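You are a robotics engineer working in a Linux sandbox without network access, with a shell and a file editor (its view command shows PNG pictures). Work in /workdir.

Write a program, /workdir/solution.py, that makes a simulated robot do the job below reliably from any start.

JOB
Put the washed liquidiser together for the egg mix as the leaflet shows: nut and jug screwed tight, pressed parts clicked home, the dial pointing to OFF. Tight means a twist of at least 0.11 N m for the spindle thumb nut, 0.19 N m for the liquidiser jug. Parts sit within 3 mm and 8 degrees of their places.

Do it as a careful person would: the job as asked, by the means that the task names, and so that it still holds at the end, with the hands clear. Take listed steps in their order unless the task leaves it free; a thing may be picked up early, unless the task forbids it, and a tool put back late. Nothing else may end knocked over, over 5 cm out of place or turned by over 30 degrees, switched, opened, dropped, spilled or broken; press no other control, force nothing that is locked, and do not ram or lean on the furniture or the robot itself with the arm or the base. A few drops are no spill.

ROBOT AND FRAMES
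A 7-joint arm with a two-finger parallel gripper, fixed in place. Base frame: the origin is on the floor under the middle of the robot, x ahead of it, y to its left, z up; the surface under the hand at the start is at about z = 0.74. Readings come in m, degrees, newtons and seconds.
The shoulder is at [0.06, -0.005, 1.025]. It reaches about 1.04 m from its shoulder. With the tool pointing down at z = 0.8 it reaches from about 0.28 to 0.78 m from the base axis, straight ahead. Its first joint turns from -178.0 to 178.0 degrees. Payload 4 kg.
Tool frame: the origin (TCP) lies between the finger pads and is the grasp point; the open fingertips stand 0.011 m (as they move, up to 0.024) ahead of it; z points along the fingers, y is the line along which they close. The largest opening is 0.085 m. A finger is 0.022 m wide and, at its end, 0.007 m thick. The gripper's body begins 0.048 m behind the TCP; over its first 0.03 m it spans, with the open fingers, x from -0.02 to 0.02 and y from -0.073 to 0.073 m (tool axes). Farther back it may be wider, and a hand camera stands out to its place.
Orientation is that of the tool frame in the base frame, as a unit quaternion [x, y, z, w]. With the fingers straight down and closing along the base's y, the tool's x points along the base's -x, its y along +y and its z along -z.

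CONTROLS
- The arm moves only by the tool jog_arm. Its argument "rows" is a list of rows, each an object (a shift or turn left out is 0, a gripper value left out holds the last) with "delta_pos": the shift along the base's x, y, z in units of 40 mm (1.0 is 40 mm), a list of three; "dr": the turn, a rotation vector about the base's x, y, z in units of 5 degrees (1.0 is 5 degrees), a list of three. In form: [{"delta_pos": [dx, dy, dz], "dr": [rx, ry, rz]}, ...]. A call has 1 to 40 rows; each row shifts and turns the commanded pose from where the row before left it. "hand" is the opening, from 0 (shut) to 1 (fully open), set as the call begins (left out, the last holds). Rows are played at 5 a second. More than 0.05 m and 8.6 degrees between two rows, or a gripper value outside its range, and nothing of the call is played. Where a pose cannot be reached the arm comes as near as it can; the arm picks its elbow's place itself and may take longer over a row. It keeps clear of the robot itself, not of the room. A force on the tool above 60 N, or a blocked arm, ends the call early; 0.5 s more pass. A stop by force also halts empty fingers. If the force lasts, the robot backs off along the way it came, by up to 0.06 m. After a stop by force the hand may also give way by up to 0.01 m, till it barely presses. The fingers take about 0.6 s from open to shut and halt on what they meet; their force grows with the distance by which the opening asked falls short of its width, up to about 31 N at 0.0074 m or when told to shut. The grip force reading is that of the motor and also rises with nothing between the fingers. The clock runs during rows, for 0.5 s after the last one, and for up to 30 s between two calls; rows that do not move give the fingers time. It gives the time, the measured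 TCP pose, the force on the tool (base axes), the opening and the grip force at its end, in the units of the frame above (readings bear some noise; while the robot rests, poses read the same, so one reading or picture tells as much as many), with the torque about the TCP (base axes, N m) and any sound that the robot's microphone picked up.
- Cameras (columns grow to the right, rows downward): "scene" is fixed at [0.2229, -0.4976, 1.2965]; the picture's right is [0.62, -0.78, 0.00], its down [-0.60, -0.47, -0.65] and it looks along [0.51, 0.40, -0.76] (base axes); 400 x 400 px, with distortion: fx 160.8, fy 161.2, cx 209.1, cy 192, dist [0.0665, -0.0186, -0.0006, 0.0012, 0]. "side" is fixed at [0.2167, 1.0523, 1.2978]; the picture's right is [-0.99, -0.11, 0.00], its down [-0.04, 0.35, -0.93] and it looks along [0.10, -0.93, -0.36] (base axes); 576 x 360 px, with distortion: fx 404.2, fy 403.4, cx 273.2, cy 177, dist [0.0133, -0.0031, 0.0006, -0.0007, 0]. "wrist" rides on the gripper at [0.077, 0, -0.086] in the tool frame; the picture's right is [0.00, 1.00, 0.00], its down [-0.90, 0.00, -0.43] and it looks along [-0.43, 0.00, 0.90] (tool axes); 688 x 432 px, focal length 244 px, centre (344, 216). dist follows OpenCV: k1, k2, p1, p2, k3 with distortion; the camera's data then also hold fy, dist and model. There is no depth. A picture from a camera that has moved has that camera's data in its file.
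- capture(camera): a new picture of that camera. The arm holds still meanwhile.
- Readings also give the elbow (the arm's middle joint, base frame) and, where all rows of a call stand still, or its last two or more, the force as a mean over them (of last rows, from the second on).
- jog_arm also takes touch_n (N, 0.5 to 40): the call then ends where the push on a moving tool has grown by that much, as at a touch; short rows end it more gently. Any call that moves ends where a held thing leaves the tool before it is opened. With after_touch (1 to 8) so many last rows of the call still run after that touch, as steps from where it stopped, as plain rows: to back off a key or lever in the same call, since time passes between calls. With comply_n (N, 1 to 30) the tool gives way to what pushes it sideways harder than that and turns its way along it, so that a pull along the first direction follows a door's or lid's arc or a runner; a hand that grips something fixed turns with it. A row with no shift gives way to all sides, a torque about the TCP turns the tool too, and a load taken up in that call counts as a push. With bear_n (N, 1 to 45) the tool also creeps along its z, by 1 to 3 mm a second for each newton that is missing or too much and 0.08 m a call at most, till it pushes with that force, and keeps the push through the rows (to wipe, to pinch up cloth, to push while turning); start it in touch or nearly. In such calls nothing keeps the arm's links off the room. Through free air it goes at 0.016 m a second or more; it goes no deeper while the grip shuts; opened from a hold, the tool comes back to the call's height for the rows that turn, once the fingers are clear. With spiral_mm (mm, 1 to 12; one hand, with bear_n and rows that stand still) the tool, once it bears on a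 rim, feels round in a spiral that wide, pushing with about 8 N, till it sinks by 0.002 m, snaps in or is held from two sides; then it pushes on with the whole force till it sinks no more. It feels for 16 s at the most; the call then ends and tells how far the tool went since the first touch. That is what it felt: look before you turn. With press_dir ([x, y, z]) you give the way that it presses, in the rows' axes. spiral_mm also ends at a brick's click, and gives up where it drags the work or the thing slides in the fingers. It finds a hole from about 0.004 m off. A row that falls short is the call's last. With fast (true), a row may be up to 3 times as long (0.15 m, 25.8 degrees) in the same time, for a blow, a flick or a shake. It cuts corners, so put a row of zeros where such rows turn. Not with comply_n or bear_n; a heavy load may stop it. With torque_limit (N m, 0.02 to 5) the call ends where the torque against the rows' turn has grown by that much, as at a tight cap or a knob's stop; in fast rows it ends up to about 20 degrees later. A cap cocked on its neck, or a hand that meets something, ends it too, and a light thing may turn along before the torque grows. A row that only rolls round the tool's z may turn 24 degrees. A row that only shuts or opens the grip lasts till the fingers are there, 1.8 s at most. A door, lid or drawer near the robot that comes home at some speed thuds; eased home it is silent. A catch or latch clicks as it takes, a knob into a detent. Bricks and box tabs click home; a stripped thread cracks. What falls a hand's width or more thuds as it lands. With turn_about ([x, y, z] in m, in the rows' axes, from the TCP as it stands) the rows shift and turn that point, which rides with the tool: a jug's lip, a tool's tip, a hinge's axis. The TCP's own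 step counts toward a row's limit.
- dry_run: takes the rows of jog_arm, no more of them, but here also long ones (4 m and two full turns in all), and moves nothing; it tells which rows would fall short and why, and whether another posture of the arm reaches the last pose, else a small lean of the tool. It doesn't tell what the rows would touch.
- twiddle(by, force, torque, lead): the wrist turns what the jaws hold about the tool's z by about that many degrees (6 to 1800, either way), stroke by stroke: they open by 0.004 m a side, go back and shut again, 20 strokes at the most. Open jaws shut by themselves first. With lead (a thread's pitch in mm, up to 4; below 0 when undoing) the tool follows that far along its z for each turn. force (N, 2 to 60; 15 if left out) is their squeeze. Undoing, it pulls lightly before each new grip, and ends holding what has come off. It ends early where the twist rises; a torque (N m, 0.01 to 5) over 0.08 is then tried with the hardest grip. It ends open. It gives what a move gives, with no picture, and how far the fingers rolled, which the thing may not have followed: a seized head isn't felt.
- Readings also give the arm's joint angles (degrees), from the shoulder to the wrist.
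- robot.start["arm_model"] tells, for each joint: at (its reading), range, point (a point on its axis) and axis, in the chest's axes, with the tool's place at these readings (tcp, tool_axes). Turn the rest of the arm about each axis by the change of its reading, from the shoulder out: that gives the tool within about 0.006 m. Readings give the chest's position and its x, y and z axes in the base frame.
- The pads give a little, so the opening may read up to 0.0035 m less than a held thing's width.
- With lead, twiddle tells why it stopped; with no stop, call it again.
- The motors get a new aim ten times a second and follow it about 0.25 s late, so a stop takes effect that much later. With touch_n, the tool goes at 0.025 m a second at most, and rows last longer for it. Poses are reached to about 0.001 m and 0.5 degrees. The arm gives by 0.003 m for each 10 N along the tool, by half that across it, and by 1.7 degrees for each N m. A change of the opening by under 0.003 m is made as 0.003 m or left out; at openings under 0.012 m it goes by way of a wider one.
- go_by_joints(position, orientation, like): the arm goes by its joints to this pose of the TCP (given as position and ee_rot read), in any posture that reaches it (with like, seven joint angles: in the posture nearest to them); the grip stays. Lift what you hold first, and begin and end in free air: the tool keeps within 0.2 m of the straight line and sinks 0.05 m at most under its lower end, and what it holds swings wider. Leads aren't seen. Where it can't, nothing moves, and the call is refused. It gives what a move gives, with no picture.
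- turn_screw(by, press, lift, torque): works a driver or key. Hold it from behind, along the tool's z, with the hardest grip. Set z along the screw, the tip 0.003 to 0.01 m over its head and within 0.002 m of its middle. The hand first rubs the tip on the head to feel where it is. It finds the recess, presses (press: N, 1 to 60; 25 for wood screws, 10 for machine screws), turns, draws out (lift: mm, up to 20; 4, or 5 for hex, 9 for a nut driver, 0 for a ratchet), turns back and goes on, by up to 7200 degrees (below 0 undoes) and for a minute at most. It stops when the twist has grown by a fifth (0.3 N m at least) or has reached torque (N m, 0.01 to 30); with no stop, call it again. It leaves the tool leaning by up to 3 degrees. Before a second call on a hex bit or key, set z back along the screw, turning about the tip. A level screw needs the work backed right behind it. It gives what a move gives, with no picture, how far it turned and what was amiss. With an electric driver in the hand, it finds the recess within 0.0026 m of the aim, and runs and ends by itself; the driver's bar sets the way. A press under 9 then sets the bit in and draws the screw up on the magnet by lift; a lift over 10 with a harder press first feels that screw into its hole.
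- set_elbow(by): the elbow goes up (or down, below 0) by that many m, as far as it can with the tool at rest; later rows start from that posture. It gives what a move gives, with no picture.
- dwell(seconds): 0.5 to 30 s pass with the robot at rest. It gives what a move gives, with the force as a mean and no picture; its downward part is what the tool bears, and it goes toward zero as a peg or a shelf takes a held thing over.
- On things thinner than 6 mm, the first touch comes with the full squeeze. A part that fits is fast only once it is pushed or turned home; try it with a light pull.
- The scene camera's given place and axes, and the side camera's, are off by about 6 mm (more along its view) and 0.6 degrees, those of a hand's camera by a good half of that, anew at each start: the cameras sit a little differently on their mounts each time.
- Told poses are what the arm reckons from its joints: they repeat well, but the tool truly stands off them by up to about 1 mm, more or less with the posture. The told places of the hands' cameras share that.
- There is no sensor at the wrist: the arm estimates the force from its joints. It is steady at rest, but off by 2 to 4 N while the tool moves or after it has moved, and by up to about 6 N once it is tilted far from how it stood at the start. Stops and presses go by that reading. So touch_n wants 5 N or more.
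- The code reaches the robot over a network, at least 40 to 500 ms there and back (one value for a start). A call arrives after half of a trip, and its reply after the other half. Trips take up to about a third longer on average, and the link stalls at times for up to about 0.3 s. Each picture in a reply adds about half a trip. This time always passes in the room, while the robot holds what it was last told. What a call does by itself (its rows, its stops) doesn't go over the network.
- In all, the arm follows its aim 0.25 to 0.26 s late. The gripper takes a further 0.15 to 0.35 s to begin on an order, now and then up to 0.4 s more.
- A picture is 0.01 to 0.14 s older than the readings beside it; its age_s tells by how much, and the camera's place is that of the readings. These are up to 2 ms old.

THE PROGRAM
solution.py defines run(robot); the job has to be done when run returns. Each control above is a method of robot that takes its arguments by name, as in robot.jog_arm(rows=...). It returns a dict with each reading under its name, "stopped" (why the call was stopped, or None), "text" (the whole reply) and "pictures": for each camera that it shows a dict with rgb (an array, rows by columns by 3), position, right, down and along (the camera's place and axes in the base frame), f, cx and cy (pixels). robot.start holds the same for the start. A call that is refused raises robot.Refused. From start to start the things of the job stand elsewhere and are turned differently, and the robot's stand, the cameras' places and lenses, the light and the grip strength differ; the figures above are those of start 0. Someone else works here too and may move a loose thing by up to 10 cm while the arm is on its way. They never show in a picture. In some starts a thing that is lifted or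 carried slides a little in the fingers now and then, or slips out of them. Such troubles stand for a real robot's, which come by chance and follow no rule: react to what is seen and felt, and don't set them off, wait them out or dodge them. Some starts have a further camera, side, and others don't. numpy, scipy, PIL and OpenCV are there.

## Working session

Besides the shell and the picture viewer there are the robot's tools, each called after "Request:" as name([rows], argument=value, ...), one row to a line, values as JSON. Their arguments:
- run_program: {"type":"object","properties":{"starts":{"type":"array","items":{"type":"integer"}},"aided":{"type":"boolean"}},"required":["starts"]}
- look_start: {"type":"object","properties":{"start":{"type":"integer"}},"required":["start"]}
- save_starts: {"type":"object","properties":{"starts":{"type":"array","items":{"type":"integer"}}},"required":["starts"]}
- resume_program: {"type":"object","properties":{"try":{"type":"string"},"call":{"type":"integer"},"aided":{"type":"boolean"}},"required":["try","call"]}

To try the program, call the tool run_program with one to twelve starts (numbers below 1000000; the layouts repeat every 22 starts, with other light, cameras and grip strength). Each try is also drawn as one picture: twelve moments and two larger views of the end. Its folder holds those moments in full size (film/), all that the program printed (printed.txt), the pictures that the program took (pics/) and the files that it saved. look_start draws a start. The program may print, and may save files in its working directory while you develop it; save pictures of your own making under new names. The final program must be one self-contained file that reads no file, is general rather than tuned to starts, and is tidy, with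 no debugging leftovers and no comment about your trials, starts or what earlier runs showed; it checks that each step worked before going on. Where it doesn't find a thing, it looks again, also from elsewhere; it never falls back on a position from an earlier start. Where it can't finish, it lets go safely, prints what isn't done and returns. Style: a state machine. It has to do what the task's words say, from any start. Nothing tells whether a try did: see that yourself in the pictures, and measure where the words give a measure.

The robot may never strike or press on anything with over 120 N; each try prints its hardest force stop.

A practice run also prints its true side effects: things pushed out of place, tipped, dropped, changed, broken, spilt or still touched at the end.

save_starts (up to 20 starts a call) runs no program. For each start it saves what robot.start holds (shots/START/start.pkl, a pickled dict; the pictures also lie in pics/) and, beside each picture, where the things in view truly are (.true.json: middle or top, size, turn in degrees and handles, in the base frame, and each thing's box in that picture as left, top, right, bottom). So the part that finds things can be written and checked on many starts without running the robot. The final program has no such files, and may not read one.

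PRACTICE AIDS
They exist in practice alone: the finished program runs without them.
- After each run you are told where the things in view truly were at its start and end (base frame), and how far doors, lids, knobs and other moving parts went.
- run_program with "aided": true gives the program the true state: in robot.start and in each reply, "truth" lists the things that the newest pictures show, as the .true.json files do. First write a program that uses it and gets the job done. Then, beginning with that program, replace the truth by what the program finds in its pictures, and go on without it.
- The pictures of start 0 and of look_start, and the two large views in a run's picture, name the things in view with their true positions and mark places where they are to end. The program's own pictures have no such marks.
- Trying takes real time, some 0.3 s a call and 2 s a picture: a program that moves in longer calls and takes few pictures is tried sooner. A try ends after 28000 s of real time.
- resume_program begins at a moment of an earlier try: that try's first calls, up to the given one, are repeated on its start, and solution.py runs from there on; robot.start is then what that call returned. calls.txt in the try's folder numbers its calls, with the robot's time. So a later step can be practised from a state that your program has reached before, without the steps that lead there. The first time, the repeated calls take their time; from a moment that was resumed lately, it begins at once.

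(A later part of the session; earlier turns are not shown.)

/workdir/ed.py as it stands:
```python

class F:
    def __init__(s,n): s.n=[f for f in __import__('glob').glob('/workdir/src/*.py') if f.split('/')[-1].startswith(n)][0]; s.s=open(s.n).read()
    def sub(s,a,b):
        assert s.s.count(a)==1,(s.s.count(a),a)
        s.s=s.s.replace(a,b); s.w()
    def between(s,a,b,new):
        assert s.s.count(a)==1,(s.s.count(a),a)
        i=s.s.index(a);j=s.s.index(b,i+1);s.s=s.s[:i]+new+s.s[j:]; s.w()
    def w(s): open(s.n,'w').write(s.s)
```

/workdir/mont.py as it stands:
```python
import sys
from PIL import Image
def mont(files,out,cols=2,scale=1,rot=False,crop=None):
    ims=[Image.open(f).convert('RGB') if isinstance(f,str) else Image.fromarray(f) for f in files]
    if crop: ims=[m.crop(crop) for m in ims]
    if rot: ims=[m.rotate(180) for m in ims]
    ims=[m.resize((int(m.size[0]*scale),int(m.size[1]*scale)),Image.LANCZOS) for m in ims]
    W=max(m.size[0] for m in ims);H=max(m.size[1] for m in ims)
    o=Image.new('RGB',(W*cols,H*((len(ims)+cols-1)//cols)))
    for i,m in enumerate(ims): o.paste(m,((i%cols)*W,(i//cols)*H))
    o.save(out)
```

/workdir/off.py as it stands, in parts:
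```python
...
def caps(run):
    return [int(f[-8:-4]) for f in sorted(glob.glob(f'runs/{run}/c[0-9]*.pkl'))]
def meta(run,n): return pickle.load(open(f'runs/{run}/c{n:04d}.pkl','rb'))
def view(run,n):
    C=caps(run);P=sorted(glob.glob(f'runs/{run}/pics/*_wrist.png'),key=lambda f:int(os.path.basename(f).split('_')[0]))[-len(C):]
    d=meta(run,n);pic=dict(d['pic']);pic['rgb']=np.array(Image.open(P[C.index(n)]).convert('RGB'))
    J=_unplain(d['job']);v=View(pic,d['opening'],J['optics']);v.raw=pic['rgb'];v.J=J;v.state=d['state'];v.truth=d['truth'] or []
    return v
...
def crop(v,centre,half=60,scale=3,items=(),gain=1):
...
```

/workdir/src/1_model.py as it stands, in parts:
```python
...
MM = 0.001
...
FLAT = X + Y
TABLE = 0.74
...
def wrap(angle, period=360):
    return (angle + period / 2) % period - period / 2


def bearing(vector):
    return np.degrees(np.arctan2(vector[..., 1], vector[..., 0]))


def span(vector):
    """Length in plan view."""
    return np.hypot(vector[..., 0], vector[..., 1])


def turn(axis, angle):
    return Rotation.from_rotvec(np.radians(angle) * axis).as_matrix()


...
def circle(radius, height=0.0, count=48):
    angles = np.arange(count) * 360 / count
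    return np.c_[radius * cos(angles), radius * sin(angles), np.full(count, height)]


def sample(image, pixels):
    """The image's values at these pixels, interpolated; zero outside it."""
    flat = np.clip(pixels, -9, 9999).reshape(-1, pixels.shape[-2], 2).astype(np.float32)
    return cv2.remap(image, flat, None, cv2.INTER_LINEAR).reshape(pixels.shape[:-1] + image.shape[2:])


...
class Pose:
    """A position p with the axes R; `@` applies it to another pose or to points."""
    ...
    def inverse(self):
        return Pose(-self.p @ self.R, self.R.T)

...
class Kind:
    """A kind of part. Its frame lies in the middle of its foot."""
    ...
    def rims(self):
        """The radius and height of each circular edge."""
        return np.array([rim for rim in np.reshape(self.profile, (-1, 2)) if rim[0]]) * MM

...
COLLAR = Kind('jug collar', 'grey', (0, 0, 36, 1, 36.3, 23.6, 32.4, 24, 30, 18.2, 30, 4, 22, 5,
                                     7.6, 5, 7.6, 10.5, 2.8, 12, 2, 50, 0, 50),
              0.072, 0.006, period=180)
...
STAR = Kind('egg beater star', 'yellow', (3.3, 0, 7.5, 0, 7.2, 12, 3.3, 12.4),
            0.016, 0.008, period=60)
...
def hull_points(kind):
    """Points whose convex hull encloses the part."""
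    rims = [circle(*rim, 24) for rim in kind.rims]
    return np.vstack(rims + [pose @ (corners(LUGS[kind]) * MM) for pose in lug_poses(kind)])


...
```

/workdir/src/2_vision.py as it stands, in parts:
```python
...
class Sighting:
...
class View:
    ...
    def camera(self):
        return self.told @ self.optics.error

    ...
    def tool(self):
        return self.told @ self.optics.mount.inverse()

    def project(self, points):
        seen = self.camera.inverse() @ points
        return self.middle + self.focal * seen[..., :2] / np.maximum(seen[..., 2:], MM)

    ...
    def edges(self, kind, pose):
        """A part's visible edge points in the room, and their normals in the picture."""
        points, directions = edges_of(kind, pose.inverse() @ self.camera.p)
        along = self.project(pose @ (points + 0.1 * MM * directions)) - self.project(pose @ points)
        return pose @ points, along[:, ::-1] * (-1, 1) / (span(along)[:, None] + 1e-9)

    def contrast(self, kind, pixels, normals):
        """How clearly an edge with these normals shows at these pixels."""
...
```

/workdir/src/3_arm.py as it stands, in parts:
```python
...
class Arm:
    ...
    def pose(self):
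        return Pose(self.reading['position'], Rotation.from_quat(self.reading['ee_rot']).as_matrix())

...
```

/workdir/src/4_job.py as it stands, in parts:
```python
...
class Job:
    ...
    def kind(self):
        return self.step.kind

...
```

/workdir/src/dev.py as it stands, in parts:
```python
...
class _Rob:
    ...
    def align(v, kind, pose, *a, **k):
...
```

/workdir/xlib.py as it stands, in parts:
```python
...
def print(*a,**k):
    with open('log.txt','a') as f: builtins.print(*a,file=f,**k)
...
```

View /workdir/v/a.png

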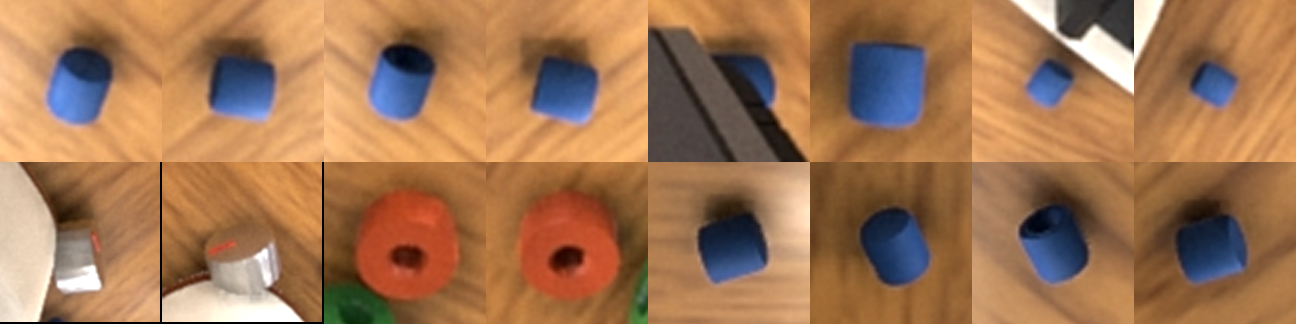

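```bash
cd /workdir
python - <<'EOF'
from ed import F
f=F('1')
f.sub("    count: int = 1\n","    count: int = 1\n    rests: tuple = ()        # the tilts at which it may lie after a fall\n")
f.between("BUTTON = Kind(","COLLAR = Kind(",'''BUTTON = Kind('pulse button', 'green', (0, 8, 3.8, 0, 9.3, 0, 9.5, 14.1, 0, 14.1),
              0.020, 0.004, 'press', rests=(90, 180))
DIAL = Kind('speed dial', 'grey', (0, 8, 3.8, 0, 16, 0.6, 15.5, 17.4, 0, 17.4),
            0.032, 0.005, 'press', period=360, rests=(87, 180))
BUFFER = Kind('rubber buffer', 'blue', (0, 8, 3.5, 0, 6.2, 0, 5.8, 11.8, 0, 11.8),
              0.013, 0.003, 'press', count=4, rests=(90, 180))
GEAR = Kind('drive gear', 'red', (0, 8, 3.8, 0, 10.6, 0.4, 10.2, 10.8, 0, 10.8),
            0.022, 0.003, 'press', rests=(90, 180))
''')
f.sub("0.015, 0.0055)","0.015, 0.0055, rests=(140, 180))")
f.sub("0.016, 0.008, period=60)","0.016, 0.008, period=60, rests=(148, 180))")
f.sub("(0, 0, 9.3, 0, 9.4, 16.1, 0, 16.1),\n           0.020, 0.005, 'screw', 0.006)","(0, 8, 3.5, 0, 9.3, 0, 9.4, 16.1, 0, 16.1),\n           0.020, 0.005, 'screw', 0.006, rests=(90, 180))")
f.sub("0.034, 0.012, 'press')","0.034, 0.012, 'press', rests=(90, 180))")
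f.sub('''        if kind in (COLLAR, STAR):
''','''        for (r, z), (next_r, next_z) in zip(kind.rims, kind.rims[1:]):
            if next_z - z > 0.008 and span(eye) > 2 * r:  # the two sides of a wall
                for side in (-1, 1):
                    ray = turn(Z, bearing(eye) + side * np.degrees(np.arccos(r / span(eye))))[:, 0]
                    edges.append(line(r * ray + z * Z, next_r * ray + next_z * Z, 6))
        if kind in (COLLAR, STAR):
''')
f.sub('''def line(start, end, count):''','''def middle_of(kind, pose):
    return pose @ (kind.height / 2 * Z)


def resting_poses(kind, place, step):
    """The ways in which a fallen part may lie at a place, with headings a step apart."""
    poses = []
    for tilt in (0, *kind.rests):
        for heading in range(0, 360 if tilt % 180 else kind.period % 360 or 1, step):
            R = turn(Z, heading) @ turn(Y, tilt)
            lowest = (hull_points(kind) @ R[2]).min()
            poses.append(Pose(place - lowest * Z - middle_of(kind, Pose(0 * Z, R)) * FLAT, R))
    return poses


def line(start, end, count):''')
f.sub('''        return bearing(self.R[:, 0])
''','''        return bearing(self.R[:, 0])

    @property
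    def tilt(self):
        return np.degrees(np.arctan2(span(self.R[:, 2]), self.R[2, 2]))
''')
f=F('2')
f.sub('''def wood_colour(views):''','''def how_it_lies(views, kind, place):
    """The pose of a fallen part near a place: the one whose edges these views bear out best."""
    def evidence(view, pose):
        points, normals = view.edges(kind, pose)
        return np.minimum(view.contrast(kind, view.project(points), normals) - 0.07, 0.1).sum()

    rated = []
    for guess in resting_poses(kind, place, 10):
        poses = [view.align(kind, guess, 7 * MM).pose for view in views]
        rated.append(Sighting(kind, Pose(np.mean([pose.p for pose in poses], axis=0), guess.R),
                              sum(map(evidence, views, poses)) - span(poses[0].p - poses[-1].p) / (3 * MM)))
    return rated


def wood_colour(views):''')
EOF
cat > tl.py <<'EOF'
from off import *
ims=[]
for r in sys.argv[1:]:
  C=[n for n in caps(r) if meta(r,n)['state']=='inspect']
  for a,b in zip(C[::2],C[1::2]):
    V=[view(r,a),view(r,b)];k=V[0].J['step'].kind
    t=min([t for t in V[1].truth if t['name']==k.name],key=lambda t:span(np.array(t['centre'])-V[1].tool.p));c=np.array(t['centre']);t0=time.time()
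    R=sorted(how_it_lies(V,k,c*FLAT+TABLE*Z+.002*X),key=lambda s:-s.score);best=R[0]
    o=[s for s in R if s.pose.R[:,2]@best.pose.R[:,2]<.8][0]
    print(r,a,k.name,t['tilt'],f'best {best.pose.tilt:.0f} {bearing(best.pose.R[:,2]):.0f} {best.score:.1f} other {o.pose.tilt:.0f} {bearing(o.pose.R[:,2]):.0f} {o.score:.1f}',(middle_of(k,best.pose)-c)*1000,round(time.time()-t0,1))
    ims+=[crop(v,c,40 if k.radius>.012 else 20,1.5 if k.radius>.012 else 3,[(k,best.pose,(255,0,0))],1.3) for v in V]
mont(ims,'v/a.png',12)
EOF
python tl.py 023_start11 023_start2
```

```text
023_start11 71 rubber buffer 87 best 90 -20 6.5 other 90 170 5.2 [0.221 0.563 0.2  ] 1.7
023_start11 111 rubber buffer 87 best 90 170 7.6 other 90 -20 7.1 [1.012 0.831 0.2  ] 1.1
023_start11 151 rubber buffer 87 best 90 90 0.0 other 90 -10 -0.3 [ 0.792 -0.243  0.2  ] 1.1
023_start11 191 rubber buffer 87 best 90 130 6.8 other 180 0 6.1 [0.175 1.    0.2  ] 0.9
023_start11 256 speed dial 84 best 87 -170 2.7 other 87 10 0.7 [ 1.135 -0.051  0.402] 1.1
023_start11 296 drive gear 180 best 180 0 8.5 other 0 0 6.0 [ 0.485 -0.585 -0.6  ] 1.3
023_start11 336 spindle thumb nut 0 best 0 0 8.8 other 180 0 6.0 [0.764 0.6   0.05 ] 1.1
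023_start11 376 filler stopper 0 best 0 0 20.3 other 180 0 8.7 [-0.509  1.089 -0.05 ] 1.7
023_start11 416 frothing disc 0 best 0 0 12.9 other 180 0 0.9 [-0.044  0.355  0.3  ] 1.8
023_start2 71 rubber buffer 90 best 90 -70 5.4 other 90 120 4.4 [-0.658 -0.356  0.2  ] 1.1
023_start2 111 rubber buffer 87 best 90 -110 6.4 other 90 70 6.2 [0.542 0.781 0.2  ] 0.9
```

View /workdir/v/a.png

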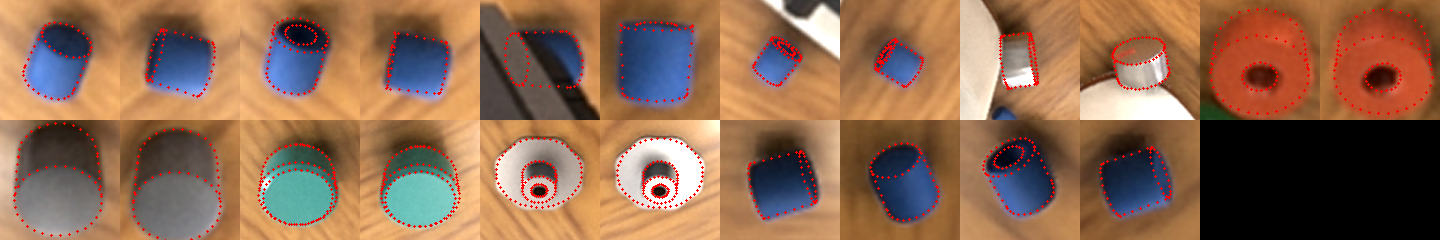

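```bash
cd /workdir && python - <<'EOF'
s=open('tl.py').read()
s=s.replace("    ims+=","""    for v in V:
        p=v.align(k,best.pose,.003).pose;e=p.inverse()@v.camera.p;z=0 if e[2]<0 else k.height
        g=[np.log(sample(v.rgb,v.project(p@circle(rr*MM,z))).max(1).mean()+4) for rr in (1,2,3,4,4.5,5)]
        if abs(e[2])/np.linalg.norm(e)>.15: print('     ','top ' if z else 'foot',round(abs(e[2])/np.linalg.norm(e),2),np.round(np.array(g)-g[0],2))
    ims+=""")
open('tl2.py','w').write(s)
EOF
python tl2.py 023_start11 023_start2 | cut -c1-75
```

```text
023_start11 71 rubber buffer 87 best 90 -20 6.5 other 90 170 5.2 [0.221 0.5
      top  0.6 [0.   0.02 0.04 0.05 0.06 0.1 ]
      top  0.25 [0.   0.01 0.03 0.1  0.15 0.2 ]
023_start11 111 rubber buffer 87 best 90 170 7.6 other 90 -20 7.1 [1.012 0.
      foot 0.58 [0.   0.09 0.23 0.43 0.61 0.81]
023_start11 151 rubber buffer 87 best 90 90 0.0 other 90 -10 -0.3 [ 0.792 -
      top  0.45 [ 0.    0.    0.01  0.01  0.   -0.01]
023_start11 191 rubber buffer 87 best 90 130 6.8 other 180 0 6.1 [0.175 1. 
      foot 0.31 [0.   0.01 0.04 0.07 0.1  0.12]
      foot 0.21 [0.   0.03 0.05 0.08 0.1  0.14]
023_start11 256 speed dial 84 best 87 -170 2.7 other 87 10 0.7 [ 1.135 -0.0
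      top  0.17 [0.   0.02 0.04 0.05 0.05 0.06]
      top  0.54 [0.   0.02 0.04 0.05 0.05 0.04]
023_start11 296 drive gear 180 best 180 0 8.5 other 0 0 6.0 [ 0.485 -0.585 
      foot 0.77 [0.   0.07 0.31 0.59 0.67 0.73]
      foot 0.76 [0.   0.18 0.55 0.92 1.03 1.09]
023_start11 336 spindle thumb nut 0 best 0 0 8.8 other 180 0 6.0 [0.764 0.6
      top  0.81 [ 0.   -0.   -0.01 -0.02 -0.03 -0.03]
      top  0.8 [ 0.   -0.    0.01  0.01  0.02  0.02]
023_start11 376 filler stopper 0 best 0 0 20.3 other 180 0 8.7 [-0.509  1.0
      top  0.82 [ 0. -0.  0.  0.  0.  0.]
      top  0.82 [ 0. -0. -0. -0. -0.  0.]
023_start11 416 frothing disc 0 best 0 0 12.9 other 180 0 0.9 [-0.044  0.35
      top  0.79 [0.   0.33 1.26 1.77 1.84 1.86]
      top  0.79 [0.   0.41 1.39 1.92 1.99 2.01]
023_start2 71 rubber buffer 90 best 90 -70 5.4 other 90 120 4.4 [-0.658 -0.
      top  0.22 [0.   0.02 0.05 0.09 0.13 0.18]
      top  0.61 [ 0.   -0.   -0.01 -0.03 -0.03  0.  ]
023_start2 111 rubber buffer 87 best 90 -110 6.4 other 90 70 6.2 [0.542 0.7
      foot 0.54 [0.   0.12 0.28 0.42 0.48 0.55]
      top  0.28 [ 0.   -0.   -0.03 -0.07 -0.09 -0.12]
```

```bash
cd /workdir && cat src/1_model.py > solution.py && cat >> solution.py <<'EOF'
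def run(robot):
    r=robot.start;axis=np.array([.4548,-.5307,0])
    def P(r): return Pose(r['position'],Rotation.from_quat(r['ee_rot']).as_matrix())
    y0=bearing(P(r).R[:,1])
    def rep(tag,r):
        p=P(r);tw=r['ft_torque'][2]+np.cross((p.p-axis)*FLAT,r['force'])[2]
        print(tag,round(wrap(y0-bearing(p.R[:,1])),1),r['force'],r['ft_torque'][2],'twist',round(tw,2),r['width'],r['stopped'],[l[:18] for l in r['text'].split('\n') if 'stopped' in l])
    rep('start',r)
    for i in range(4):
        r=robot.jog_arm(rows=[{'delta_pos':[0,0,-.7/360*.1],'dr':[0,0,-.7/5]}]*(40 if i==0 else 12),turn_about=((axis-P(r).p)*FLAT).tolist(),torque_limit=.3);rep('turn',r)
        c=robot.capture(camera='wrist');print('   ',[(t['name'][-6:],t['yaw']) for t in c['truth'] if t['name'] in('liquidiser jug','liquidiser base','jug collar')])
EOF
```

```text
(no output)
```

Request:
resume_program(try="022_start15", call=532, aided=true)

```text
start 15: the program ran to its end; ended at 1368 s after 8 calls; force stops 0; side effects: jb jug is still touched; picture: runs/024_start15/film.png
truly, at the start (base frame, m): liquidiser base middle [0.43, -0.512, 0.798], turned -127.0 degrees; jug collar middle [0.647, -0.427, 0.765], turned 55.0 degrees; seal ring middle [0.726, -0.283, 0.744], turned 88.0 degrees; frothing disc middle [0.48, -0.201, 0.746], turned 144.0 degrees; egg beater star middle [0.396, -0.3, 0.746], turned -49.0 degrees; drive gear middle [0.564, -0.239, 0.746], turned -30.0 degrees; rubber buffer middle [0.582, -0.483, 0.746], turned -158.0 degrees; rubber buffer middle [0.522, -0.28, 0.746], turned -150.0 degrees; rubber buffer middle [0.708, -0.182, 0.746], turned -54.0 degrees; spindle thumb nut middle [0.533, -0.455, 0.748], turned 160.0 degrees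; liquidiser jug middle [0.33, -0.834, 0.806], turned -164.0 degrees; jug lid middle [0.189, -0.714, 0.754], turned 150.0 degrees; filler stopper middle [0.301, -0.367, 0.752], turned -19.0 degrees; speed dial middle [0.338, -0.583, 0.749], turned -65.0 degrees; pulse button middle [0.484, -0.413, 0.747], turned -38.0 degrees
truly, at the end (base frame, m): liquidiser base middle [0.43, -0.512, 0.798], turned -127.0 degrees; jug collar middle [0.456, -0.53, 0.865], turned 52.0 degrees; seal ring middle [0.457, -0.529, 0.849], turned 49.0 degrees; frothing disc middle [0.456, -0.529, 0.858], turned 121.0 degrees; egg beater star middle [0.457, -0.53, 0.871], turned -69.0 degrees; drive gear middle [0.455, -0.53, 0.831], turned -44.0 degrees; rubber buffer middle [0.487, -0.526, 0.832], turned -170.0 degrees; spindle thumb nut middle [0.457, -0.53, 0.886], turned 99.0 degrees; liquidiser jug middle [0.448, -0.545, 0.919], turned -127.0 degrees; jug lid middle [0.189, -0.714, 0.754], turned 150.0 degrees; filler stopper middle [0.301, -0.367, 0.752], turned -19.0 degrees; speed dial middle [0.387, -0.456, 0.793], turned -128.0 degrees; pulse button middle [0.357, -0.496, 0.792], turned -163.0 degrees; leaflet middle [0.837, -0.55, 0.873], turned -135.0 degrees
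start 0.0 [-3.2, -0.7, 1.6] 0.22 twist 0.37 0.0036 None []
turn 12.6 [-2.3, 0.6, 0.5] 0.34 twist 0.45 0.0036 stopped in row 21: the torque grew by the amount asked; the commanded pose is now the measured one ['stopped in row 21:']
    [('r base', -127.0), ('collar', 52.0), ('er jug', -127.0)]
turn 12.7 [-3.0, -0.1, 0.5] 0.45 twist 0.59 0.0036 stopped in row 4: the torque grew by the amount asked; the commanded pose is now the measured one ['stopped in row 4: ']
    [('r base', -127.0), ('collar', 52.0), ('er jug', -127.0)]
turn 13.4 [-2.7, -0.7, 0.0] 0.78 twist 0.9 0.0036 stopped in row 4: the torque grew by the amount asked; the commanded pose is now the measured one ['stopped in row 4: ']
    [('r base', -127.0), ('collar', 52.0), ('er jug', -127.0)]
turn 21.4 [-7.1, 0.0, 1.7] 0.72 twist 1.04 0.0067 None []
    [('r base', -127.0), ('collar', 52.0), ('er jug', -127.0)]
```

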